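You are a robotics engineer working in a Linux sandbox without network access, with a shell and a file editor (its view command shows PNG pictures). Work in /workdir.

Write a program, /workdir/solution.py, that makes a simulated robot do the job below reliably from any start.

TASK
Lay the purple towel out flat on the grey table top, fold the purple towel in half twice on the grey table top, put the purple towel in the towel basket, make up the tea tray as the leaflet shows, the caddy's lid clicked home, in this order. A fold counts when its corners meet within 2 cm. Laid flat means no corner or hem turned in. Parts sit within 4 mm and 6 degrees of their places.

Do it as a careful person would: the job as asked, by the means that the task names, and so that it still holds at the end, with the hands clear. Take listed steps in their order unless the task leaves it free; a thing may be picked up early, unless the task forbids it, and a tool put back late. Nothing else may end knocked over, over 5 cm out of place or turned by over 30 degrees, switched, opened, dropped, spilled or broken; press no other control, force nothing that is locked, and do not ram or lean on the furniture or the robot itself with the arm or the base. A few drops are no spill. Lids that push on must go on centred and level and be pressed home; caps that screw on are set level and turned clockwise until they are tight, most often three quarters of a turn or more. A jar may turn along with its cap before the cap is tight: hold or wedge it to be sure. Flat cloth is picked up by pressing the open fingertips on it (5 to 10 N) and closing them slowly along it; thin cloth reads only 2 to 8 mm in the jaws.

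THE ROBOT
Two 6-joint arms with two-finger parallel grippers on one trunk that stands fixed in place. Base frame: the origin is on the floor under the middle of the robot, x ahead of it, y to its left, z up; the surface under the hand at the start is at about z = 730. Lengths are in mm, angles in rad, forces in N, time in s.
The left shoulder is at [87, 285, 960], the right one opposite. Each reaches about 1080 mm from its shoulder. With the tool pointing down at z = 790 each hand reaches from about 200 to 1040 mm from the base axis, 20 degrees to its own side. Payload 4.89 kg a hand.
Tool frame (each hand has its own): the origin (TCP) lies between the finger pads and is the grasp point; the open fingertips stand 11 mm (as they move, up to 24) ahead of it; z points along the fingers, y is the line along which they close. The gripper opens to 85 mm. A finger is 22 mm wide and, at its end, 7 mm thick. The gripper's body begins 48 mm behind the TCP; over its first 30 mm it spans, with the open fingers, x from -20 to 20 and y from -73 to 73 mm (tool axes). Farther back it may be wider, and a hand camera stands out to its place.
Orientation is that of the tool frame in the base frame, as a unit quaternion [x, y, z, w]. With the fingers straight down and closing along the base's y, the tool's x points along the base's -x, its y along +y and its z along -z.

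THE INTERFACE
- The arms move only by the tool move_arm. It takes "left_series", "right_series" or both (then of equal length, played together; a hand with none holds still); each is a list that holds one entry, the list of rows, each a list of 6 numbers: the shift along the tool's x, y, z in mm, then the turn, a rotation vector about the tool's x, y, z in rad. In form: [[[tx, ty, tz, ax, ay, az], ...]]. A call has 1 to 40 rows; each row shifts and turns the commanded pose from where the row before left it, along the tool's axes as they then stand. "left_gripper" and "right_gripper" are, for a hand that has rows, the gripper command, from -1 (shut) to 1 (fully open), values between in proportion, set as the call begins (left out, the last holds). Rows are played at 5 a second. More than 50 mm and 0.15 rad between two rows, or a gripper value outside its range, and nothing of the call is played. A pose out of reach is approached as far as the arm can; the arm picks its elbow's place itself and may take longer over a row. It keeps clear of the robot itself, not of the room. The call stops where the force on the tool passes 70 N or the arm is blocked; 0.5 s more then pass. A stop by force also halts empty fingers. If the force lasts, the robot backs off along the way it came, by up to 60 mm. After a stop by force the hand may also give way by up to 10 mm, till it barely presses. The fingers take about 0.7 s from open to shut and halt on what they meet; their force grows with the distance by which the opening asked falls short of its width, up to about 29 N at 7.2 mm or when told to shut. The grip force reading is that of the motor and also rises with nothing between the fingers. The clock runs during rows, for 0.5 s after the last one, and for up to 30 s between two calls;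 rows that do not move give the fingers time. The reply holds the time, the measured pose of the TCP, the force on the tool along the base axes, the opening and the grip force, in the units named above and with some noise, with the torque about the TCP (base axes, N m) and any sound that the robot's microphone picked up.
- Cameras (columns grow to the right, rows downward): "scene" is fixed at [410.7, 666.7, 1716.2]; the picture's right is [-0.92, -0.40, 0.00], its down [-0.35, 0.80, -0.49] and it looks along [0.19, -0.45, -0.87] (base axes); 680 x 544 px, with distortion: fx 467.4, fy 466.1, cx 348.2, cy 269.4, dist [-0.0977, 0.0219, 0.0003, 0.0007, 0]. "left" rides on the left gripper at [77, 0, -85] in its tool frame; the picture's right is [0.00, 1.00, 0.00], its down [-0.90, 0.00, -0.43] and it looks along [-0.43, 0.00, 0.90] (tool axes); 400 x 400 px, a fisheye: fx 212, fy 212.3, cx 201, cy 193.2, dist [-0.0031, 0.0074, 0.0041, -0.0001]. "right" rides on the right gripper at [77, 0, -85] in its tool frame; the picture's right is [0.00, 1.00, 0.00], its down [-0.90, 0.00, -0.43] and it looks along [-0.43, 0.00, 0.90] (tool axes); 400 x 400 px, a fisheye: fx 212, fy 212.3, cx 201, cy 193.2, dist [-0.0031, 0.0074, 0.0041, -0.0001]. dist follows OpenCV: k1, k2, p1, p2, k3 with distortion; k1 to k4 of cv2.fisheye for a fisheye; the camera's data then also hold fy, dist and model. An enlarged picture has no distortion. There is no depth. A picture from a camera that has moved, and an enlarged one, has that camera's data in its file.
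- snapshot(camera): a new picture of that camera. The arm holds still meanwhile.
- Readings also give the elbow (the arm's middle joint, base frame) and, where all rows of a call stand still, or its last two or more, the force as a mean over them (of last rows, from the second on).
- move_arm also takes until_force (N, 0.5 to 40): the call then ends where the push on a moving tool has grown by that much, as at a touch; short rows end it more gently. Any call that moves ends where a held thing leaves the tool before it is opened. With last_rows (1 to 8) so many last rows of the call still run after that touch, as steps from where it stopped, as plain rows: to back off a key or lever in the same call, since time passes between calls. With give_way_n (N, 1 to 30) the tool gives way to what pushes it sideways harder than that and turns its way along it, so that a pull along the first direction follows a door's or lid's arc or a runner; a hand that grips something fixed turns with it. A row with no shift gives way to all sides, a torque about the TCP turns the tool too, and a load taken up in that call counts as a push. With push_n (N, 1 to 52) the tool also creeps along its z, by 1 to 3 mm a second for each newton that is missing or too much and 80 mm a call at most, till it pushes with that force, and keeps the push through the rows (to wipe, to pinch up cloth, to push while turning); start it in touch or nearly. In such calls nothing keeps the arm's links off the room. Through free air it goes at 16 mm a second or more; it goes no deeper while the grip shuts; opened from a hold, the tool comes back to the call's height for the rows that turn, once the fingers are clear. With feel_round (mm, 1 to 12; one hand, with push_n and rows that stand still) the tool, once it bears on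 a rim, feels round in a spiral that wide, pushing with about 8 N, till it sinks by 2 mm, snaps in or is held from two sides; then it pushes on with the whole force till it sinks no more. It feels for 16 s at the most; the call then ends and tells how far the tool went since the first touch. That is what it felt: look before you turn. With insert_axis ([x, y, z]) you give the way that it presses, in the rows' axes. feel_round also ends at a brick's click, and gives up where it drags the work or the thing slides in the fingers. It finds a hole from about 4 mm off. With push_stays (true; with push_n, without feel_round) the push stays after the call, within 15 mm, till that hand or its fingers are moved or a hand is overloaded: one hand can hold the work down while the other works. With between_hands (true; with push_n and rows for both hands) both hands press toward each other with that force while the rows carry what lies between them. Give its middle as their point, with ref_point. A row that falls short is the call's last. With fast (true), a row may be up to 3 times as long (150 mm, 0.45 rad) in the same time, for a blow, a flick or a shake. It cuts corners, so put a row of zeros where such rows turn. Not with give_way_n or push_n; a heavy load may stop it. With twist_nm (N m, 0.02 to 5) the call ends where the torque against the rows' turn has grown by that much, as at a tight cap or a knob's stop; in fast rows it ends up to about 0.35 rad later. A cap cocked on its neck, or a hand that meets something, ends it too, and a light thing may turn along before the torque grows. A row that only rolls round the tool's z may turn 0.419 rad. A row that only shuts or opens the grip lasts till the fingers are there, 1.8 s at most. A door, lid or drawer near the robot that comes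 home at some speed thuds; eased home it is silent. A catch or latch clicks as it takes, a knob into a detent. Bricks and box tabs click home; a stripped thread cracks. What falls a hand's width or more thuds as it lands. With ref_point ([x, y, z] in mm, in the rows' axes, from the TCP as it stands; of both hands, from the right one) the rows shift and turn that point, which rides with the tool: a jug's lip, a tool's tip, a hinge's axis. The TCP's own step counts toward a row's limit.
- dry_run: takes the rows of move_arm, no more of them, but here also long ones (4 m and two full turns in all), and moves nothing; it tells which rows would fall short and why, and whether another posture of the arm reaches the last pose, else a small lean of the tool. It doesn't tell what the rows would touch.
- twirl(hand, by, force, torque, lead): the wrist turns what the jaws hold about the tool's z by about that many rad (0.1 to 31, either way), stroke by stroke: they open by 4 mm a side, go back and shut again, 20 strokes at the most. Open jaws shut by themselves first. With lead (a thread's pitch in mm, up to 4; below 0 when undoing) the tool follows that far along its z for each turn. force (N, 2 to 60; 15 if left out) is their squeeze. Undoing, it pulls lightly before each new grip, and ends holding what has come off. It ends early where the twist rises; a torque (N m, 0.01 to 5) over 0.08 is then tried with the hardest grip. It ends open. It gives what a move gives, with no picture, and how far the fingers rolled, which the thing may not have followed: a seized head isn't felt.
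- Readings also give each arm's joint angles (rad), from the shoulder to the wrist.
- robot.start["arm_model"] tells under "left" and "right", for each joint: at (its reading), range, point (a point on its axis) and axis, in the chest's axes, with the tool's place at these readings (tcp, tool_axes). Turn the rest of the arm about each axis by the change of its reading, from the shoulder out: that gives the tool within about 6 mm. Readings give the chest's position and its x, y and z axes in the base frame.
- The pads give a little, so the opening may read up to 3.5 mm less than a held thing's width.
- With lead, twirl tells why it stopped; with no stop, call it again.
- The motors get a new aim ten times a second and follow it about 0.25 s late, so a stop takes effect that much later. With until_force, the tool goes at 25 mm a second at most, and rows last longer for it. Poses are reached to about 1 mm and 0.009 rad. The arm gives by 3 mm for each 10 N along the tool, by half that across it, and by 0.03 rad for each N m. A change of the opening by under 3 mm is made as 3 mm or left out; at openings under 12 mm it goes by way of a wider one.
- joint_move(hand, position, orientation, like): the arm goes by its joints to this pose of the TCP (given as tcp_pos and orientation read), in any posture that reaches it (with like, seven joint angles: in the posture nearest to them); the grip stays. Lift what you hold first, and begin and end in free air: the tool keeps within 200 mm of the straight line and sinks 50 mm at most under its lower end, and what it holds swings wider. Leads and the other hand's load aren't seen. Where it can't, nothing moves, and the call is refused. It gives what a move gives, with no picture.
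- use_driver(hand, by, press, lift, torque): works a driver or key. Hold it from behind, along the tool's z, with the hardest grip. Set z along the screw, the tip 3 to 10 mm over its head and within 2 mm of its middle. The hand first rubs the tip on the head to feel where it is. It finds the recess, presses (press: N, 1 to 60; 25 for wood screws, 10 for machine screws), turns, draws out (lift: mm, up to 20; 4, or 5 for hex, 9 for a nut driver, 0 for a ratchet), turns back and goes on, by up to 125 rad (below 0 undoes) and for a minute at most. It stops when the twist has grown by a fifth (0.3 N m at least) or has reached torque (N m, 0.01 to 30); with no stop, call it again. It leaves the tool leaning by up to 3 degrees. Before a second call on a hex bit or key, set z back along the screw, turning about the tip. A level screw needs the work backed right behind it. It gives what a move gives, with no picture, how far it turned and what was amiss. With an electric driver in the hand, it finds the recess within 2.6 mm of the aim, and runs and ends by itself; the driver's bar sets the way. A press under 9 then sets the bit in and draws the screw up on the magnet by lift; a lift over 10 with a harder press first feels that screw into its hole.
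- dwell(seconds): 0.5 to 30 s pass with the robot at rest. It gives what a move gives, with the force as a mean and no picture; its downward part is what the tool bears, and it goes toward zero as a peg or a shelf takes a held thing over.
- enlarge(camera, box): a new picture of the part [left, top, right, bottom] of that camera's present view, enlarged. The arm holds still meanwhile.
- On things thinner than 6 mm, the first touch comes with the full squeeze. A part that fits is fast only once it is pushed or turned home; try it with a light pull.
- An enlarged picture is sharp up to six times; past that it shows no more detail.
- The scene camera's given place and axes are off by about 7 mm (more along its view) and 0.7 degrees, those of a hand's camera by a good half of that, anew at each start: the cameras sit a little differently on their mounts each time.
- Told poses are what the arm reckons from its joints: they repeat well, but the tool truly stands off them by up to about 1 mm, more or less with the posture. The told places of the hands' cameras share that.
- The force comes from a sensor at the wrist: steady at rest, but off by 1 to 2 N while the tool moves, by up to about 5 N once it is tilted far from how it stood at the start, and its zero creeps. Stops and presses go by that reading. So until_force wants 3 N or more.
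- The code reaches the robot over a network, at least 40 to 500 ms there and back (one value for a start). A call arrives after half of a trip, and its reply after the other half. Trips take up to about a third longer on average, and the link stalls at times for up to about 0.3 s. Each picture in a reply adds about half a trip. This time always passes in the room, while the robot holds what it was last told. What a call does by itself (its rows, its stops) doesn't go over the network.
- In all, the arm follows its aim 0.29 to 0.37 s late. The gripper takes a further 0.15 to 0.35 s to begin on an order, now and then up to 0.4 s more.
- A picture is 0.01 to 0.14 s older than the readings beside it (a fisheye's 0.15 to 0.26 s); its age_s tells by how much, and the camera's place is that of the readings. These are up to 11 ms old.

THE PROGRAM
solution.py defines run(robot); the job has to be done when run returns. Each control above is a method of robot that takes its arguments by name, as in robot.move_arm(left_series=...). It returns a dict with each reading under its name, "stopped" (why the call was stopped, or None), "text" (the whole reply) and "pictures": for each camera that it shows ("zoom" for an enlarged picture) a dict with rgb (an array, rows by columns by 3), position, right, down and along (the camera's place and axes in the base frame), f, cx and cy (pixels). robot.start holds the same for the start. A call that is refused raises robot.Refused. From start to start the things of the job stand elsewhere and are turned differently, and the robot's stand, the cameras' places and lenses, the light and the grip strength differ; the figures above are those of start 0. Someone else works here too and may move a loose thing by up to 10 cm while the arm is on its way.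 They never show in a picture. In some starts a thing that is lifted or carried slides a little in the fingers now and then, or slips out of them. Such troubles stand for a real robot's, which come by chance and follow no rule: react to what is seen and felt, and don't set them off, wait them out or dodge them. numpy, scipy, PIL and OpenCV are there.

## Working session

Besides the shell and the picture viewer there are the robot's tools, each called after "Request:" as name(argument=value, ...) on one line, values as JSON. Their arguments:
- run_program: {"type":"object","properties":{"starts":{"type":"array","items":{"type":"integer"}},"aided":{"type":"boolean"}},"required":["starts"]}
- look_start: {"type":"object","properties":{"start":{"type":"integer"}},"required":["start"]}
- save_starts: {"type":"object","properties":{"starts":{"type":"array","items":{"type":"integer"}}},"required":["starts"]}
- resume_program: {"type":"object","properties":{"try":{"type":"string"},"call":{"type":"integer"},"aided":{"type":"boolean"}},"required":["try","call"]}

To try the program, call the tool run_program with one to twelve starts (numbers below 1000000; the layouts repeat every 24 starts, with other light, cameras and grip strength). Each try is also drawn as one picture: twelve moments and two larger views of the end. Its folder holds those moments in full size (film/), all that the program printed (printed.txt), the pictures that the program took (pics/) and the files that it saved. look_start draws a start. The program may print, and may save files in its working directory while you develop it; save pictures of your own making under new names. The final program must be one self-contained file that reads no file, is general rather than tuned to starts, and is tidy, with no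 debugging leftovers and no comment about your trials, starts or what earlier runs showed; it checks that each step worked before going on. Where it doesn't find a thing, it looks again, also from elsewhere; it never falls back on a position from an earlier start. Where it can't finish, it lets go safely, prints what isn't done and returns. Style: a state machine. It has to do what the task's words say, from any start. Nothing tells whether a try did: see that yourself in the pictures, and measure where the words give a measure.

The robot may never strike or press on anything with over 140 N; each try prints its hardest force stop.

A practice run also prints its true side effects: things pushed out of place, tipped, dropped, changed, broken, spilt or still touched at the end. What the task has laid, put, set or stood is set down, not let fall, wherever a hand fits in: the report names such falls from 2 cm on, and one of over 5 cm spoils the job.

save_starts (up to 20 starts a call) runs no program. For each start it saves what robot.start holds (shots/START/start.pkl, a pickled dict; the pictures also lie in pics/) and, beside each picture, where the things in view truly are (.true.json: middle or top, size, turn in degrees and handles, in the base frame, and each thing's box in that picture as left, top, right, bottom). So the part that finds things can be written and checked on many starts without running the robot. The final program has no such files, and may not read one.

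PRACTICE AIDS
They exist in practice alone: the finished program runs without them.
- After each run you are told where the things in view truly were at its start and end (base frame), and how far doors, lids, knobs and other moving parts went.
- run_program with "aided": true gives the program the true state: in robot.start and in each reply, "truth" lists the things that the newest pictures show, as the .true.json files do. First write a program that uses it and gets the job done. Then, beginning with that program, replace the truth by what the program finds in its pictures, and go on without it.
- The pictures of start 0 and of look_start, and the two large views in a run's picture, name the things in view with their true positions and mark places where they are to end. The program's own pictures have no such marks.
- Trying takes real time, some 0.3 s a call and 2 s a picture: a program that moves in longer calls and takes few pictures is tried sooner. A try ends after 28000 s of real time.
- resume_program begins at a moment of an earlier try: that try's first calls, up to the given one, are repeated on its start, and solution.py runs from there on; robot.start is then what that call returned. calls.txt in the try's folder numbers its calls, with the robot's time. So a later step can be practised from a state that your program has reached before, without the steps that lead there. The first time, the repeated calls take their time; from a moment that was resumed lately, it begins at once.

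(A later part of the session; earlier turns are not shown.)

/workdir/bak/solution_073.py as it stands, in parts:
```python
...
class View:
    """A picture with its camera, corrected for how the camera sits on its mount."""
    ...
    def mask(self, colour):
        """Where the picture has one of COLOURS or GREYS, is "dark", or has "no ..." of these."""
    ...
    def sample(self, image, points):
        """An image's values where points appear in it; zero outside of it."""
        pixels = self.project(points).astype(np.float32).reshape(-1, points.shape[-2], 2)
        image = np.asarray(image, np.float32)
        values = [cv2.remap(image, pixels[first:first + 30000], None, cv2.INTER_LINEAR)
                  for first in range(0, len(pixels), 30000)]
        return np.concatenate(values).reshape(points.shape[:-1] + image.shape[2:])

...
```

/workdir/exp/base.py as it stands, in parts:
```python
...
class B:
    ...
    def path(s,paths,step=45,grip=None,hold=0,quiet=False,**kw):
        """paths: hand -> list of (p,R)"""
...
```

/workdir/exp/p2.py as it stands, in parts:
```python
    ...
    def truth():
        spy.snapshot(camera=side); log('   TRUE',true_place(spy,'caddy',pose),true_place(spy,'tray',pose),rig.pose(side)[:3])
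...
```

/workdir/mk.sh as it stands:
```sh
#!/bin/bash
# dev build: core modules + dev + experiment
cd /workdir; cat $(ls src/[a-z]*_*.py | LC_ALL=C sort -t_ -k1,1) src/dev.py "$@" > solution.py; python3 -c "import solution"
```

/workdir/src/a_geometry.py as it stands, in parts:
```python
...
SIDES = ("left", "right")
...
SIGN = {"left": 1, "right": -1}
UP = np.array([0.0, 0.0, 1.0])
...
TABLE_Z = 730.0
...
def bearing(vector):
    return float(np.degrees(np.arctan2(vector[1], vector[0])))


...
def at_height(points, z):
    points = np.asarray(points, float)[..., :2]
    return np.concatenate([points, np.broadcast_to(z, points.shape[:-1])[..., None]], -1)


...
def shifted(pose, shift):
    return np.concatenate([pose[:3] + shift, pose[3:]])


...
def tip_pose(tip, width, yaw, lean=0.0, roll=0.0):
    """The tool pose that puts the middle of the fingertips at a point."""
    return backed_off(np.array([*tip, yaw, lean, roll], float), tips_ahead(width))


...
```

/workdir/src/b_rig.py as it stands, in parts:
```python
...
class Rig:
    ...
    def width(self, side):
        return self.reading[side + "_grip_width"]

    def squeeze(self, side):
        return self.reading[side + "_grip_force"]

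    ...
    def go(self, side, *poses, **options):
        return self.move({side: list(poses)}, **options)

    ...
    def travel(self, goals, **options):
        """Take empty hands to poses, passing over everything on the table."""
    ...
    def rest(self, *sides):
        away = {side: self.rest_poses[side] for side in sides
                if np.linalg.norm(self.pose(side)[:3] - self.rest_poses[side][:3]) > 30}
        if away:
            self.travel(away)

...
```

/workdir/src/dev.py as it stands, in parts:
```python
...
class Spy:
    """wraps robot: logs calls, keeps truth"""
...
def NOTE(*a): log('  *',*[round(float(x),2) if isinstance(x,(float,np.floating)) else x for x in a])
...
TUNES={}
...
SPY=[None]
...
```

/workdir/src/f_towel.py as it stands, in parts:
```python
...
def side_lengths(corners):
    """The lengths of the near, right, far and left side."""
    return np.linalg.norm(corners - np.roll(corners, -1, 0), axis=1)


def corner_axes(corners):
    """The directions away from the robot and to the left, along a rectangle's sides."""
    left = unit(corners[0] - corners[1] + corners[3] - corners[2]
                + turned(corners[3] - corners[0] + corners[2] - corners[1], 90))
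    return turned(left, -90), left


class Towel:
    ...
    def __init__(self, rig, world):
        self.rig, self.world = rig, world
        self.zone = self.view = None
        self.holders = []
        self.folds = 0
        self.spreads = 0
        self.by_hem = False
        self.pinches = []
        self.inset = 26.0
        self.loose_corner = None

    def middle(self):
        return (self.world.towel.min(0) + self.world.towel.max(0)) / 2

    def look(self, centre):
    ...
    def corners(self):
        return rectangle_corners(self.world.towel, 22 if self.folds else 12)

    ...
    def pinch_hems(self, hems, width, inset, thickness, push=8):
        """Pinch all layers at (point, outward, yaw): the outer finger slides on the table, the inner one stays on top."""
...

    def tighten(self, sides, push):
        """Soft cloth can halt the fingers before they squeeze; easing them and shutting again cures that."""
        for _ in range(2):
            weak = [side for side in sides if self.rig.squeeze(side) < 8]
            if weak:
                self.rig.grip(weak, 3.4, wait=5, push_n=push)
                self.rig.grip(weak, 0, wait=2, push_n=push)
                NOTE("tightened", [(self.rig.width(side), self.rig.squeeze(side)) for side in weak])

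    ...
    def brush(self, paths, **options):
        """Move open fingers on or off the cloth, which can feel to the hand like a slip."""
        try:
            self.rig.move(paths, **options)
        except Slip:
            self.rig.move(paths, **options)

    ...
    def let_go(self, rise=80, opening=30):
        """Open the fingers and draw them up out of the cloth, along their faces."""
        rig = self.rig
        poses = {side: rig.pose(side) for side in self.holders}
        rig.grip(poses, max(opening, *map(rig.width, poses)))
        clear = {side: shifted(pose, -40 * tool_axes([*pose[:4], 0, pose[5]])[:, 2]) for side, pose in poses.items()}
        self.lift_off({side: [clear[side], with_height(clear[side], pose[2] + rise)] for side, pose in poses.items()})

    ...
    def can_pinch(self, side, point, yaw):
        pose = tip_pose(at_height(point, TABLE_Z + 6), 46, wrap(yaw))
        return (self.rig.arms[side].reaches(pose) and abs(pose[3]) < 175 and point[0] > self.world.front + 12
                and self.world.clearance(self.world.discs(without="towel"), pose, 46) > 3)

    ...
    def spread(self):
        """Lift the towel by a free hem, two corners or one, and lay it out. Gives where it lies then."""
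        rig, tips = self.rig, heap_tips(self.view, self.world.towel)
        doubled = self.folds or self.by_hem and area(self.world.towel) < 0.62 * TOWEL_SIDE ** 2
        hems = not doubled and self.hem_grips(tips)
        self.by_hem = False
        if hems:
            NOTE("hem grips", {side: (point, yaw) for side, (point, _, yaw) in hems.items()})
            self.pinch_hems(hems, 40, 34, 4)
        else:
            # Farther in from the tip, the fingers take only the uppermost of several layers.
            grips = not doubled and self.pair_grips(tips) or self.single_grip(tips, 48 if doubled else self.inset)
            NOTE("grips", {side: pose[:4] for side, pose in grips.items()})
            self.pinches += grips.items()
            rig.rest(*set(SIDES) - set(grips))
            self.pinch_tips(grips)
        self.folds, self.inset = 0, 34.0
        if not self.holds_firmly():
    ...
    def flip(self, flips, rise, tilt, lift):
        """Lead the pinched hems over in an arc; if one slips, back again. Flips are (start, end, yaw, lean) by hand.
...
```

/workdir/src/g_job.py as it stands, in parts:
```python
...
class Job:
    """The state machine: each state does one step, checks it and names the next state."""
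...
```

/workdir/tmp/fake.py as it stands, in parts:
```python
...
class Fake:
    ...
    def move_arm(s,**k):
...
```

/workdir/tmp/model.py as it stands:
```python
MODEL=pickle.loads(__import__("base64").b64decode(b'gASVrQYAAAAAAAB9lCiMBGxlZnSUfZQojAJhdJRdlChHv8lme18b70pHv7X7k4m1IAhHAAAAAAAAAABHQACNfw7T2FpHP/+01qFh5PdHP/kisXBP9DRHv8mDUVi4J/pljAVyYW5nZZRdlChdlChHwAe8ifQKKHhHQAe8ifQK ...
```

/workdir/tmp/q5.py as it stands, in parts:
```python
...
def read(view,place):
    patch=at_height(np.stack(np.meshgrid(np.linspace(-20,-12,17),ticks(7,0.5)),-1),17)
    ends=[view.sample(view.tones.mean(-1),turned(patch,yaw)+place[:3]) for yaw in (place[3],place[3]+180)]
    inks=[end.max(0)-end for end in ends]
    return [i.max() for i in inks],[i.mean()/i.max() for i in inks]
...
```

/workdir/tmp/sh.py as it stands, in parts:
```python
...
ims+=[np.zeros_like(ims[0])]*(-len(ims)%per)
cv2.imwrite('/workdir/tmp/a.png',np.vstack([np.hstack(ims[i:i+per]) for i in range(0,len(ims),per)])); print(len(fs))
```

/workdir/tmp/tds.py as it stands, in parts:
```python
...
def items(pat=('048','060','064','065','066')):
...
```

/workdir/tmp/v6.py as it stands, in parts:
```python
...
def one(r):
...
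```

```bash
cd /workdir; cat > tmp/mc.py <<'E'
import numpy as np
rng=np.random.default_rng(0); N=200000
def sim(mL=(6,6),mR=(-4,10),dx=0,dy=0,measured=False,rej=None,sx=(6,5),me=2):
    n=lambda m,s: rng.normal(m,s,N)
    c=n(0,2.4)
    eL=np.c_[n(mL[0],sx[0]),n(mL[1],1.8)+c]; eR=np.c_[n(mR[0],sx[1]),n(mR[1],1.8)+c]
    NL=np.zeros((N,2)); FL=eL
    d=np.c_[-eR[:,0]+n(-1.3,2),eR[:,1]-19+n(0,2.7)]   # NR-FR
    hL,hR=eL+rng.normal(0,me,(N,2)),eR+rng.normal(0,me,(N,2))
    if measured: FR=hL/2-np.c_[-hR[:,0]-1.3,hR[:,1]-19]/2+np.c_[n(dx,2.7),n(dy,2.1)]
    else: FR=np.c_[np.minimum(0,eL[:,0])-np.minimum(0,d[:,0])+n(2.5+dx,2.7),FL[:,1]+n(-0.7+dy,2.1)]
    K=np.stack([NL,FL,FR,FR+d],1)
    sp=lambda K: np.linalg.norm(K[:,:,None]-K[:,None],axis=-1).max((1,2))
    B=K*[0.75,0.8]+np.array([[0,0],[-4.7,7.4],[-3.5,9.6],[-7.7,10.8]])+rng.normal(0,1.5,K.shape)
    ok=np.ones(N,bool) if rej is None else (np.linalg.norm(hL-rej[1],axis=1)<rej[0])&(np.linalg.norm(hR-rej[2],axis=1)<rej[0])
    f1=np.maximum(np.linalg.norm(eL,axis=1),np.linalg.norm(eR,axis=1))
    return 'keep %.2f first>20 %.3f table %.1f >20 %.3f basket %.1f >20 %.3f any %.3f'%(ok.mean(),(f1[ok]>20).mean(),sp(K)[ok].mean(),(sp(K)[ok]>20).mean(),sp(B)[ok].mean(),(sp(B)[ok]>20).mean(),(np.maximum(sp(K),sp(B))[ok]>20).mean())
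if __name__=='__main__':
  print('072     ',sim(mR=(-9,10),dy=2))
  print('now     ',sim())
  for mL,mR,dx,dy in [((3,6),(-2,10),0,0),((3,6),(-2,10),-2,0),((3,5),(-2,9),-1,-1),((3,4),(0,8),-1,0),((2,6),(0,10),-2,-2)]:
    print(mL,mR,dx,dy); print('   plain',sim(mL,mR,dx,dy)); print('   meas ',sim(mL,mR,dx,dy,True))
    for r in (12,10): print('   rej',r,sim(mL,mR,dx,dy,True,(r,(2,5),(0,10))))
E
python3 tmp/mc.py
```

```text
072      keep 1.00 first>20 0.087 table 15.5 >20 0.133 basket 16.5 >20 0.144 any 0.253
now      keep 1.00 first>20 0.027 table 14.3 >20 0.073 basket 15.5 >20 0.080 any 0.143
(3, 6) (-2, 10) 0 0
   plain keep 1.00 first>20 0.009 table 13.6 >20 0.047 basket 15.7 >20 0.089 any 0.130
   meas  keep 1.00 first>20 0.010 table 13.0 >20 0.019 basket 17.1 >20 0.160 any 0.173
   rej 12 keep 0.87 first>20 0.001 table 12.5 >20 0.009 basket 17.0 >20 0.146 any 0.153
   rej 10 keep 0.74 first>20 0.000 table 12.3 >20 0.007 basket 16.9 >20 0.137 any 0.142
(3, 6) (-2, 10) -2 0
   plain keep 1.00 first>20 0.010 table 13.5 >20 0.046 basket 15.9 >20 0.102 any 0.140
   meas  keep 1.00 first>20 0.009 table 13.1 >20 0.021 basket 17.4 >20 0.191 any 0.205
   rej 12 keep 0.87 first>20 0.001 table 12.7 >20 0.010 basket 17.3 >20 0.177 any 0.185
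   rej 10 keep 0.74 first>20 0.000 table 12.5 >20 0.009 basket 17.2 >20 0.165 any 0.172
(3, 5) (-2, 9) -1 -1
   plain keep 1.00 first>20 0.006 table 14.4 >20 0.086 basket 14.9 >20 0.049 any 0.127
   meas  keep 1.00 first>20 0.007 table 13.3 >20 0.027 basket 16.5 >20 0.116 any 0.138
   rej 12 keep 0.87 first>20 0.000 table 12.9 >20 0.016 basket 16.4 >20 0.105 any 0.118
   rej 10 keep 0.74 first>20 0.000 table 12.7 >20 0.012 basket 16.3 >20 0.097 any 0.107
(3, 4) (0, 8) -1 0
   plain keep 1.00 first>20 0.004 table 14.6 >20 0.091 basket 14.9 >20 0.049 any 0.128
   meas  keep 1.00 first>20 0.004 table 13.7 >20 0.038 basket 17.0 >20 0.152 any 0.178
   rej 12 keep 0.88 first>20 0.000 table 13.3 >20 0.023 basket 16.9 >20 0.141 any 0.158
   rej 10 keep 0.75 first>20 0.000 table 13.1 >20 0.017 basket 16.8 >20 0.133 any 0.146
(2, 6) (0, 10) -2 -2
   plain keep 1.00 first>20 0.006 table 14.3 >20 0.076 basket 15.4 >20 0.071 any 0.137
   meas  keep 1.00 first>20 0.006 table 13.4 >20 0.029 basket 16.6 >20 0.118 any 0.140
   rej 12 keep 0.89 first>20 0.001 table 13.1 >20 0.021 basket 16.4 >20 0.101 any 0.118
   rej 10 keep 0.76 first>20 0.000 table 12.9 >20 0.018 basket 16.3 >20 0.091 any 0.106
```

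```bash
cd /workdir; cat tmp/ed.py; cp -r src bak/src_073; python3 - <<'E'
import sys; sys.path.insert(0,'tmp')
p='src/f_towel.py'; s=open(p).read()
def sub(a,b):
    global s
    assert s.count(a)==1,(s.count(a),a); s=s.replace(a,b)
sub('''    def tighten(self, sides, push):''','''    def pinch_upper_hem(self, side, point, away, height):
        """Pinch the upper of two layers alone, with level fingers that close at a height over the lower one."""
        rig, yaw = self.rig, bearing(away) - 90 * SIGN[side]
        poses = [(opening, tip_pose(at_height(point + away * (34 - max(opening, 8) / 2), TABLE_Z + height), opening, yaw))
                 for opening in (42, 28, 16, 0)]
        start = poses[0][1]
        rig.travel({side: shifted(start, UP * 40)}, grip=42)
        rig.go(side, start, speed=100, wait=2)
        for opening, pose in poses[1:]:
            self.brush({side: [pose]}, grip=opening, wait=1, speed=11)
        NOTE("upper hem", side, height, rig.width(side), rig.squeeze(side))
        if 2.5 < rig.width(side) < 7.2:
            self.holders = sorted({*self.holders, side})
        else:
            self.brush({side: [start, shifted(start, UP * 40)]}, grip=42, speed=40)

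    def take_upper_layer(self, corners):
        """Take a poor first fold by its upper corners. One that overshoots lies lower, on the table."""
        away, left = corner_axes(corners)
        for side, corner, lower in zip(SIDES, corners, self.near_corners):
            point = corner - left * SIGN[side] * 28
            overshoot = (lower - corner) @ away
            for height in (6, 4) if overshoot > 10 else (8.5, 6.5) if overshoot > 0 else (8.5,):
                if side not in self.holders and self.can_pinch(side, point + away * 14, bearing(away) - 90 * SIGN[side]):
                    self.pinch_upper_hem(side, point, away, height)

    def tighten(self, sides, push):''')
sub('''        self.by_hem = False
        if hems:
            NOTE("hem grips"''','''        self.by_hem = False
        if self.folds == 1 and self.corners() is not None and side_lengths(self.corners())[0] > 280:
            self.take_upper_layer(self.corners())
        if self.holders:
            hems = len(self.holders) == 2
            rig.rest(*set(SIDES) - set(self.holders))
        elif hems:
            NOTE("hem grips"''')
sub('''        self.pinch_hems(hems, 40, 34, 4)
        self.flip(flips, rise=9''','''        self.near_corners = corners[:2]
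        self.pinch_hems(hems, 40, 34, 4)
        self.flip(flips, rise=9''')
sub("        self.loose_corner = None\n","        self.near_corners = self.loose_corner = None\n")
open(p,'w').write(s)
E
cat src/a4_world.py; sed -n 1,80p src/c_survey.py
```

```text
def sub(f,a,b):
    f='/workdir/src/'+f; s=open(f).read(); assert s.count(a)==1,(f,a,s.count(a)); open(f,'w').write(s.replace(a,b))
def between(f,a,b,new):
    f='/workdir/src/'+f; s=open(f).read(); assert s.count(a)==1,(f,a,s.count(a)); i=s.index(a); j=s.index(b,i); open(f,'w').write(s[:i]+new+s[j:])
# --------------------------------------------------------------------- world

@dataclass(eq=False)
class Part:
    kind: str
    place: np.ndarray
    step: Step = None

    def discs(self):
        discs = np.array(BUILDS[self.kind].discs, float)
        discs[:, :2] = turned(discs[:, :2], self.place[3]) + self.place[:2]
        discs[:, 3] += self.place[2]
        return discs


def wall_discs(place, half, height):
    points = local_point(place, rectangle(half - 1.5, height, spacing=6, corner=0)[0])
    return np.insert(points, 2, 3.5, axis=1)


class World:
    """Where everything was last seen."""

    def __init__(self):
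        self.front = self.left = self.right = None
        self.leaflet = self.tray = self.basket = self.towel = None
        self.parts = []
        self.misses = []

    def missed_yaws(self, kind, place):
        """The yaws at which the fingers have failed to take such a part from this place."""
        return [yaw for missed, where, yaw in self.misses if missed == kind and distance(where, place) < 20]

    def loose_parts(self):
        return [part for part in self.parts if part.step is None]

    def seated(self, step):
        return next((part for part in self.parts if part.step is step), None)

    def top_parts(self):
        """The seated parts that nothing covers."""
        return list({step.seat: self.seated(step) for step in LEAFLET if self.seated(step)}.values())

    def set_tray(self, place):
        """Note the tray's place; what is seated on it goes along."""
        self.tray = place
        for part in self.parts:
            if part.step is not None:
                part.place = self.seat(part.step)

    def seat(self, step):
        return np.array([*local_point(self.tray, (*step.seat, step.z)), self.tray[3]])

    def towel_discs(self):
        low, high = self.towel.min(0), self.towel.max(0)
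        grid = np.mgrid[low[0]:high[0]:20, low[1]:high[1]:20].reshape(2, -1).T
        return np.array([(*point, 14, TABLE_Z + min(30 + depth, 58))
                         for point, depth in zip(grid, depth_inside(self.towel, grid)) if depth > 4]).reshape(-1, 4)

    def discs(self, without=None, towel_give=0):
        """Everything on the table as upright discs (x, y, radius, top), but for a part or the "towel"."""
        discs = [wall_discs(self.tray, TRAY_HALF, 20), wall_discs(self.basket, BASKET_HALF, 28)]
        discs += [part.discs() for part in self.parts if part is not without]
        if self.towel is not None and without != "towel":
            discs.append(self.towel_discs() - [0, 0, towel_give, towel_give / 2])
        return np.concatenate(discs)

    def clearance(self, discs, pose, width):
        """The gripper's least gap to the discs, the table and the leaflet; height counts triple."""
        points = pose[:3] + gripper_points(width) @ tool_axes(pose).T
        discs = discs[np.linalg.norm(discs[:, :2] - pose[:2], axis=1) < 260]
        beside = np.linalg.norm(points[:, None, :2] - discs[:, :2], axis=-1) - discs[:, 2]
        gap = np.maximum(beside, 3 * (points[:, None, 2] - discs[:, 3])).min(initial=99)
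        return min(gap, 3 * (points[:, 2].min() - TABLE_Z), self.leaflet_gap(points).min(),
                   points[:, 1].min() - self.right + 30)

    def leaflet_gap(self, points):
        """How far points are before or beside the leaflet, which leans back."""
        x, y, z = turned(points - self.leaflet[:3], -self.leaflet[3]).T
        return np.maximum(0.45 * z - x - 4, np.abs(y) - LEAFLET_WIDTH / 2 - 12)

    def room(self, discs, spots):
        """How much bare table there is round each spot."""
        gaps = (np.linalg.norm(spots[:, None, :2] - discs[:, :2], axis=-1) - discs[:, 2]).min(1)
        return np.min([gaps, box_gap(spots, self.tray, self.tray[3], TRAY_HALF),
                       box_gap(spots, self.basket, self.basket[3], BASKET_HALF), self.border_gap(spots)], 0)

    def border_gap(self, points):
        """How far points are from the leaflet's foot and, generously, from the table's edges."""
        x, y = points[:, 0], points[:, 1]
        edges = np.min([x - self.front, self.left - y, y - self.right], 0)
        return np.minimum(edges + 18, self.leaflet_gap(at_height(points, TABLE_Z)))


# -------------------------------------------------------------------- survey

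class Surveyor:
    """Finds the table and the things on it with the hands' cameras."""

    ROUND_KINDS = ("cup", "caddy", "outer lid", "teapot lid", "strainer", "inner lid")

    def __init__(self, rig, world):
        self.rig, self.world = rig, world
        self.calibrated = set()
        self.reseated = Counter()

    def find_table(self):
        """Find the table's front and left edges; the rest follows from its size."""
        self.rig.greys["left"] = View(self.rig.look("left", np.array([760, 320]), 190, 420).picture).grey
        for target in ((540, 660), (540, 520), (540, 800), (640, 660), (440, 660)):
            view = self.rig.look("left", np.array(target), 230, 430)
            across = ticks(230, 1.0)
            front = self._edge(view, [line((x, target[1] - 200, TABLE_Z), (x, target[1] - 90, TABLE_Z), 20)
                                      for x in target[0] + across], np.array([1, 0, 0]))
            if front is None:
                continue
            left = self._edge(view, [line((front[0] + 20, y, TABLE_Z), (front[0] + 150, y, TABLE_Z), 20)
                                     for y in target[1] + across], np.array([0, -1, 0]))
            if left is not None:
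                self.world.front, self.world.left = front[0] + TABLE_MARGIN, left[1] - TABLE_MARGIN
                self.world.right = left[1] - TABLE_LENGTH + TABLE_MARGIN
                self.rig.arms["right"].right_limit = self.world.right + 30
                return
        raise Trouble("the table's corner was not found")

    @staticmethod
    def _edge(view, lines, inward):
        lines = np.array(lines)
        bare = [view.share("plain", lines + inward * depth) * view.share("no dark", lines + inward * depth)
                for depth in (4, 9, -4, -9)]
        scores = view.edge_strength(lines, inward, 1.5).mean(-1) * (np.mean(bare[:2], 0) - np.mean(bare[2:], 0))
        return lines[scores.argmax(), 0] if scores.max() > 0.15 else None

    def sweep(self, nudge):
        """Pictures of the whole table, as (hand, picture, target)."""
        world, shots = self.world, []
        for column, y in enumerate(np.linspace(world.left - 140, world.right + 140, 5)):
            side = "left" if y > 0 else "right"
            for depth in (130, 400)[::1 if column % 2 == 0 else -1]:
                target = np.array([world.front + depth, y, TABLE_Z])
                view = self.rig.look(side, target, 215, 420 - abs(nudge), (0, nudge))
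                shots.append((side, view.picture, target))
        return shots

    def learn_grey(self, side, shots):
        """Learn how the bare table looks to a camera."""
        world = self.world
        table = at_height(np.mgrid[world.front:world.front + 480:8, world.right:world.left:8].T, TABLE_Z)
        views = [View(picture) for hand, picture, _ in shots if hand == side]
        self.rig.greys[side] = commonest_grey(np.concatenate([view.sample(view.tones, table)[view.shows(table)]
                                                              for view in views]))

    def find_leaflet(self, shots):
        """The middle and turn of the standing leaflet's foot: a long, bright edge at the back."""
        world, found = self.world, []
        views = [self.rig.view(side, picture) for side, picture, _ in shots]
        grid = at_height(np.stack(np.meshgrid(ticks(110, 2), ticks(600, 6), indexing="ij"), -1), TABLE_Z)
        for yaw in ticks(10, 1):
            points = turned(grid, yaw) + [world.front + 510, (world.left + world.right) / 2, 0]
            edges = sum(view.edge_strength(points, turned((1, 0, 0), yaw), 3, BRIGHTER) for view in views)
            edges = edges / np.maximum(sum(view.shows(points) for view in views), 1)
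            scores = cv2.blur(edges, (int(LEAFLET_WIDTH / 6), 1), borderType=cv2.BORDER_CONSTANT)
            found.append((scores.max(), *points.reshape(-1, 3)[scores.argmax()], yaw))
        score, *place = max(found)
        NOTE("leaflet", score, np.array(place))
        return np.array(place) if score > 0.2 else None

    def candidates(self, shots, kinds, z=TABLE_Z):
        """Every likely sighting on the table as (score, kind, place), best first."""
        world, found = self.world, []
        for side, picture, target in shots:
            view = self.rig.view(side, picture)
            for kind in kinds:
                for place, score in spot(view, kind, at_height(target, z), 250, 2):
```

```bash
cd /workdir; python3 - <<'E'
import sys; sys.path.insert(0,'tmp')
from ed import *
sub('f_towel.py','''        away, left = corner_axes(corners)
        for side, corner, lower in zip''','''        away, left = corner_axes(corners)
        self.rig.rest("right")
        for side, corner, lower in zip''')
E
cat > exp/probe5.py <<'E'
def run(robot):
    spy=Spy(robot)
    pics={h:spy.snapshot(camera=h)['pictures'][h] for h in SIDES}
    r=spy.move_arm(left_series=[[[0.]*6]],right_series=[[[0.]*6]])
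    spy.start={**r,'pictures':pics,'arm_model':MODEL}
    job=Job(spy); SPY[:]=[spy,job]; tw=job.towel
    spy.snapshot(camera='scene'); k=np.array(spy.truth['purple towel'][0]['own_corners'])
    tw.near_corners=k[[3,2],:2]-[4,0]; tw.holders=list(SIDES); tw.let_go(80,24); tw.folds=1; tw.spreads=2; tw.by_hem=True
    job.fold_first=lambda: None
    TUNES.update(calls=200)
    job.run()
E
./mk.sh tmp/model.py exp/probe5.py
```

```text
(no output)
```

Request:
resume_program(try="073_start2404", call=168, aided=true)

```text
start 2404: the program ran to its end; ended at 567 s after 79 calls; force stops 0; side effects: none; picture: runs/083_start2404/film.png
truly, at the start (base frame, mm): purple towel middle [727.0, 30.0, 750.0], its own corners [[628.0, 75.0, 738.0], [678.0, -32.0, 733.0], [704.0, -94.0, 738.0], [837.0, 146.0, 739.0]], 31% lying open; grey table top top [908.0, 20.0, 730.0], turned -90.0 degrees; chaki basket top [882.0, -326.0, 734.0], turned -91.0 degrees; lacquer tea tray middle [665.0, 364.0, 740.0], turned -99.0 degrees; clay teapot middle [925.0, 502.0, 762.0], turned 129.0 degrees; tea strainer middle [861.0, 266.0, 749.0], turned -153.0 degrees; clay teapot lid middle [979.0, 253.0, 744.0], turned -86.0 degrees; copper caddy middle [621.0, -169.0, 762.0], turned -172.0 degrees; inner caddy lid middle [704.0, -169.0, 739.0], turned 53.0 degrees; celadon cup middle [958.0, 116.0, 758.0], turned 9.0 degrees; celadon cup middle [748.0, 158.0, 758.0], turned 132.0 degrees; wrapped sweet middle [931.0, -117.0, 738.0], turned -109.0 degrees; outer caddy lid middle [656.0, -343.0, 745.0], turned 53.0 degrees
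truly, at the end (base frame, mm): purple towel middle [721.0, -14.0, 733.0], its own corners [[876.0, 145.0, 742.0], [883.0, -166.0, 739.0], [567.0, -176.0, 734.0], [563.0, 143.0, 734.0]], 100% lying open; grey table top top [908.0, 20.0, 730.0], turned -90.0 degrees; chaki basket top [882.0, -326.0, 734.0], turned -91.0 degrees; lacquer tea tray middle [665.0, 364.0, 740.0], turned -99.0 degrees; clay teapot middle [925.0, 502.0, 762.0], turned 129.0 degrees; tea strainer middle [861.0, 266.0, 749.0], turned -153.0 degrees; clay teapot lid middle [979.0, 253.0, 744.0], turned -86.0 degrees; copper caddy middle [618.0, 630.0, 762.0], turned -112.0 degrees; inner caddy lid middle [596.0, -269.0, 739.0], turned 43.0 degrees; celadon cup middle [797.0, 571.0, 758.0], turned 50.0 degrees; celadon cup middle [817.0, 350.0, 758.0], turned -177.0 degrees; wrapped sweet middle [940.0, 346.0, 738.0], turned -55.0 degrees; outer caddy lid middle [656.0, -343.0, 745.0], turned 53.0 degrees
Not done: the towel, teapot, strainer, teapot lid, caddy, inner lid, outer lid, cup, cup, sweet.
```

Request:
resume_program(try="073_start2402", call=140, aided=true)

```text
start 2402: the program ran to its end; ended at 691 s after 152 calls; force stops 0; side effects: none; picture: runs/084_start2402/film.png
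truly, at the start (base frame, mm): purple towel middle [653.0, -30.0, 751.0], its own corners [[558.0, 7.0, 736.0], [610.0, -97.0, 733.0], [636.0, -155.0, 738.0], [763.0, 87.0, 739.0]], 31% lying open; grey table top top [808.0, -80.0, 730.0], turned -90.0 degrees; chaki basket top [713.0, -440.0, 734.0], turned -77.0 degrees; lacquer tea tray middle [568.0, 216.0, 740.0], turned -77.0 degrees; clay teapot middle [835.0, 325.0, 762.0], turned 38.0 degrees; tea strainer middle [742.0, 176.0, 749.0], turned -90.0 degrees; clay teapot lid middle [878.0, 175.0, 744.0], turned -175.0 degrees; copper caddy middle [514.0, -300.0, 762.0], turned 29.0 degrees; inner caddy lid middle [501.0, -606.0, 739.0], turned 164.0 degrees; celadon cup middle [830.0, -12.0, 758.0], turned -121.0 degrees; celadon cup middle [548.0, -204.0, 758.0], turned 43.0 degrees; wrapped sweet middle [886.0, -197.0, 738.0], turned 127.0 degrees; outer caddy lid middle [471.0, -508.0, 745.0], turned -155.0 degrees; towel basket middle [713.0, -440.0, 744.0], turned -77.0 degrees
truly, at the end (base frame, mm): purple towel middle [616.0, -113.0, 733.0], its own corners [[769.0, 49.0, 739.0], [780.0, -263.0, 733.0], [467.0, -277.0, 734.0], [456.0, 41.0, 736.0]], 100% lying open; grey table top top [808.0, -80.0, 730.0], turned -90.0 degrees; chaki basket top [713.0, -440.0, 734.0], turned -77.0 degrees; lacquer tea tray middle [568.0, 216.0, 740.0], turned -77.0 degrees; clay teapot middle [835.0, 325.0, 762.0], turned 38.0 degrees; tea strainer middle [742.0, 176.0, 749.0], turned -90.0 degrees; clay teapot lid middle [878.0, 175.0, 744.0], turned -175.0 degrees; copper caddy middle [503.0, -369.0, 762.0], turned 20.0 degrees; inner caddy lid middle [501.0, -606.0, 739.0], turned 164.0 degrees; celadon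 cup middle [704.0, 350.0, 758.0], turned -101.0 degrees; celadon cup middle [543.0, 492.0, 758.0], turned 113.0 degrees; wrapped sweet middle [890.0, -146.0, 738.0], turned 125.0 degrees; outer caddy lid middle [471.0, -508.0, 745.0], turned -155.0 degrees; towel basket middle [713.0, -440.0, 744.0], turned -77.0 degrees
Not done: the towel, teapot, strainer, teapot lid, caddy, inner lid, outer lid, cup, cup, sweet.
```

```bash
cd /workdir; for r in runs/083* runs/084*; do echo $r; grep -v "^   #" $r/log.txt | cut -c1-220; done
```

```text
runs/083_start2404
=== survey call 6 real 15
  * leaflet 0.62 [1043.3   44.3  730.    -3. ]
  * trays [np.float64(0.62), np.float64(0.48)] baskets [np.float32(0.59), np.float32(0.37), np.float32(0.32), np.float32(0.32), np.float32(0.18)]
  * missing []
=== make_room call 52 real 119
  * zone [730. -10.] 0.0
  * tidy? 1 [[570.0, 156.0], [534.0, -158.0], [701.0, -178.0], [726.0, 142.0]] [316.8 168.4 321.3 156.9] [-3.  -4.  -0.8 -3. ] 0.99 0.21
TOWEL folds 1 BAD spread 327 [[572, 154, 737], [533, -154, 733], [564, -173, 733], [568, 141, 733]] 0.53 746.0
=== spread call 56 real 131
  * upper hem left 8.5 4.4 29.9
  * upper hem right 6 4.0 29.6
  * pinched [(4.4, 30.2), (4.0, 29.1)]
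  * tidy? 0 [[562.0, 143.0], [567.0, -177.0], [883.0, -167.0], [878.0, 146.0]] [319.6 316.8 313.7 316.6] [-1.2 -1.3 -0.4 -1.2] 1.0 0.17
TOWEL folds 0 ok spread 446 [[876, 145, 742], [883, -166, 739], [567, -176, 734], [563, 143, 734]] 1.0 742.0
=== fold_first call 78 real 245
runs/084_start2402
=== survey call 6 real 15
  * leaflet 0.61 [965.4 -73.9 730.   -4. ]
  * trays [np.float64(0.63), np.float64(0.32)] baskets [np.float32(0.51), np.float32(0.43), np.float32(0.38), np.float32(0.36), np.float32(0.22), np.float32(0.21), np.float32(0.2)]
  * missing []
=== make_room call 52 real 124
  * zone [ 635. -109.] 0.0
  * tidy? 1 [[462.0, 47.0], [466.0, -271.0], [610.0, -278.0], [621.0, 46.0]] [318.3 144.2 323.8 158.5] [-3.1 -3.4 -2.2 -0.9] 1.0 0.37
TOWEL folds 1 BAD spread 316 [[461, 45, 733], [546, -239, 746], [467, -271, 735], [473, 41, 733]] 0.48 763.0
=== spread call 57 real 141
  * upper hem left 8.5 7.6 5.0
  * upper hem left 6.5 6.0 6.7
  * upper hem right 8.5 2.9 21.1
  * pinched [(4.3, 20.5), (2.4, 20.8)]
  * tidy? 0 [[471.0, 54.0], [469.0, -274.0], [607.0, -281.0], [630.0, 42.0]] [327.5 137.9 323.3 158.9] [-3.1 -2.8 -0.3 -2.8] 1.04 0.37
TOWEL folds 0 BAD spread 322 [[472, 50, 733], [545, -222, 746], [471, -272, 736], [485, 43, 733]] 0.5 761.0
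=== spread call 81 real 240
  * hem grips {'left': (array([468.8,  29. ]), -90.0), 'right': (array([ 470.2, -253. ]), 90.0)}
  * pinched [(5.2, 20.9), (6.0, 15.8)]
TOWEL folds 0 BAD spread 336 [[781, 52, 744], [828, -256, 735], [781, -268, 750], [528, -105, 737]] 0.66 763.0
=== spread call 98 real 339
  * hem grips {'left': (array([791. ,  33.5]), -82.60392344028733), 'right': (array([ 827., -238.]), 97.39607655971267)}
  * tightened [(5.2, 4.1)]
  * tightened [(4.8, 3.9)]
  * pinched [(4.3, 3.0), (4.3, 20.3)]
TOWEL folds 0 BAD spread 344 [[780, 53, 739], [835, -256, 734], [785, -271, 753], [527, -103, 737]] 0.67 762.0
=== spread call 115 real 447
  * hem grips {'left': (array([785.8,  35. ]), -79.86574871260432), 'right': (array([ 832.2, -235. ]), 100.13425128739568)}
  * tightened [(4.0, 5.2), (4.8, 21.3)]
  * tightened [(4.0, 4.8)]
  * pinched [(4.0, 4.3), (4.8, 20.6)]
TOWEL folds 0 BAD spread 346 [[781, 55, 740], [838, -255, 734], [785, -270, 752], [527, -104, 736]] 0.67 762.0
=== spread call 132 real 555
  * hem grips {'left': (array([786.5,  35. ]), -80.13419305691562), 'right': (array([ 836., -235.]), 99.86580694308438)}
  * tightened [(4.8, 20.9)]
  * pinched [(3.1, 20.6), (4.8, 20.6)]
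  * tidy? 0 [[456.0, 42.0], [465.0, -278.0], [781.0, -266.0], [770.0, 49.0]] [319.9 316.1 315.6 313.9] [-0.7 -3.  -3.5 -0.3] 1.0 0.16
TOWEL folds 0 ok spread 444 [[769, 49, 739], [780, -263, 733], [467, -277, 734], [456, 41, 736]] 1.0 739.0
=== fold_first call 151 real 653
```

```bash
cd /workdir; sed -n 1,80p src/a2_view.py; cat runs/073_start2400/pics/204_zoom.json
```

```text
# ------------------------------------------------------------------ pictures

# Colours as a range of hue and a least saturation, both taken against the table's grey.
COLOURS = {"purple": (-100, -35, 0.15), "red": (-30, 15, 0.14), "clay": (5, 32, 0.18),
           "copper": (32, 60, 0.22), "warm": (10, 110, 0.16), "yellow": (55, 110, 0.16),
           "green": (120, 205, 0.11)}
# Greys as a greatest saturation; steel takes on some colour from what it mirrors.
GREYS = {"plain": 0.17, "steel": 0.3}
# Changes across an edge, as weights of red, green and blue.
BRIGHTER = (1 / 3, 1 / 3, 1 / 3)
LESS_RED = (-1, 0.5, 0.5)


def commonest_grey(tones):
    """The tone of the bare table, which has to make up most of the tones."""
    tones = tones[tones[:, 1] > np.median(tones[:, 1]) - 0.3]
    tints = -np.diff(tones, axis=1)
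    tint = np.median(tints, 0)
    for window in (0.12, 0.06, 0.04):
        apart = np.linalg.norm(tints - tint, axis=1)
        near = apart <= max(window, apart.min())
        tint = np.median(tints[near], 0)
    return np.median(tones[near, 1]) + np.array([tint[0], 0, -tint[1]])


class View:
    """A picture with its camera, corrected for how the camera sits on its mount."""

    def __init__(self, picture, mount=np.zeros(6), grey=None):
        self.picture = picture
        self.rgb = np.asarray(picture["rgb"])
        axes = np.array([picture["right"], picture["down"], picture["along"]], float).T
        self.position = picture["position"] + axes @ mount[:3]
        self.axes = axes @ rotation(np.radians(mount[3:]))
        self.focal = np.array([picture["f"], picture.get("fy", picture["f"])], float)
        self.middle = np.array([picture["cx"], picture["cy"]], float)
        self.fisheye = picture["dist"] if picture.get("model") == "fisheye" else None
        self.tones = np.log(cv2.GaussianBlur(self.rgb.astype(np.float32), (0, 0), 0.8) + 12)
        self.grey = commonest_grey(self.tones.reshape(-1, 3)) if grey is None else grey
        self.masks = {}

    def mask(self, colour):
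        """Where the picture has one of COLOURS or GREYS, is "dark", or has "no ..." of these."""
        if colour not in self.masks:
            red, green, blue = np.moveaxis(self.tones - self.grey, -1, 0)
            saturation = np.hypot(red - green, green - blue)
            if colour.startswith("no "):
                found = self.mask(colour[3:]) == 0
            elif colour == "dark":
                found = green < -0.55
            elif colour in GREYS:
                found = saturation < GREYS[colour]
            else:
                first, last, least = COLOURS[colour]
                hue = np.degrees(np.arctan2(green - blue, red - green))
                found = ((hue - first) % 360 < last - first) & (saturation > least)
            self.masks[colour] = found.astype(np.float32)
        return self.masks[colour]

    def project(self, points):
        local = (np.asarray(points, float) - self.position) @ self.axes
        if self.fisheye is None:
            return local[..., :2] / np.maximum(local[..., 2:], 1e-3) * self.focal + self.middle
        off_axis = np.linalg.norm(local[..., :2], axis=-1, keepdims=True) + 1e-9
        angle = np.arctan2(off_axis, local[..., 2:])
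        bent = angle * np.polyval([*self.fisheye[::-1], 1], angle ** 2)
        return local[..., :2] / off_axis * bent * self.focal + self.middle

    def sample(self, image, points):
        """An image's values where points appear in it; zero outside of it."""
        pixels = self.project(points).astype(np.float32).reshape(-1, points.shape[-2], 2)
        image = np.asarray(image, np.float32)
        values = [cv2.remap(image, pixels[first:first + 30000], None, cv2.INTER_LINEAR)
                  for first in range(0, len(pixels), 30000)]
        return np.concatenate(values).reshape(points.shape[:-1] + image.shape[2:])

    def shows(self, points, margin=2):
        pixels = self.project(points)
        return np.all((pixels > margin) & (pixels < self.rgb.shape[0] - 1 - margin), -1)

{"position": [537.8, 185.3, 1157.0], "right": [0.003, 1.0, -0.0005], "down": [0.938, -0.0027, 0.3466], "along": [0.3466, -0.0015, -0.938], "f": 268.6, "cx": 199.8, "cy": 350.5, "age_s": 0.165}
```

```bash
cd /workdir; cat > tmp/rect.py <<'E'
import sys,json,cv2,numpy as np,importlib.util
sp=importlib.util.spec_from_file_location('S','/workdir/bak/solution_073.py'); S=importlib.util.module_from_spec(sp); sys.modules['S']=S; sp.loader.exec_module(S)
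def load(run,n):
    p=json.load(open(f'{run}/pics/{n:03d}_zoom.json')); p['rgb']=cv2.imread(f'{run}/pics/{n:03d}_zoom.png')[...,::-1].copy(); p['position']=np.array(p['position']); return S.View(p)
def rect(v,z,half=(100,180),k=2):
    m=v.mask('purple'); ys,xs=np.nonzero(m>0); c=np.array([np.median(xs),np.median(ys)])
    d=v.axes@np.array([*(c-v.middle)/v.focal,1]); p=v.position+d*(z-v.position[2])/d[2]
    g=np.stack(np.meshgrid(np.arange(-half[0],half[0],1/k),np.arange(-half[1],half[1],1/k),indexing='ij'),-1)+p[:2]
    return v.sample(v.rgb,S.at_height(g,z)).clip(0,255).astype(np.uint8)[...,::-1].copy()
if __name__=='__main__':
    L={2400:204,2401:226,2402:364,2403:208,2404:278,2405:204,2406:265,2407:192,2408:222,2409:203,2410:189,2411:191}
    ims=[]
    for s,n in L.items():
        im=rect(load(f'/workdir/runs/073_start{s}',n),740,k=1.6); cv2.putText(im,str(s),(260,300),0,.7,(0,255,255),2); ims.append(im)
    cv2.imwrite('/workdir/tmp/a.png',np.vstack([np.hstack(ims[i:i+3]) for i in range(0,12,3)]))
E
python3 tmp/rect.py
```

```text
(no output)
```

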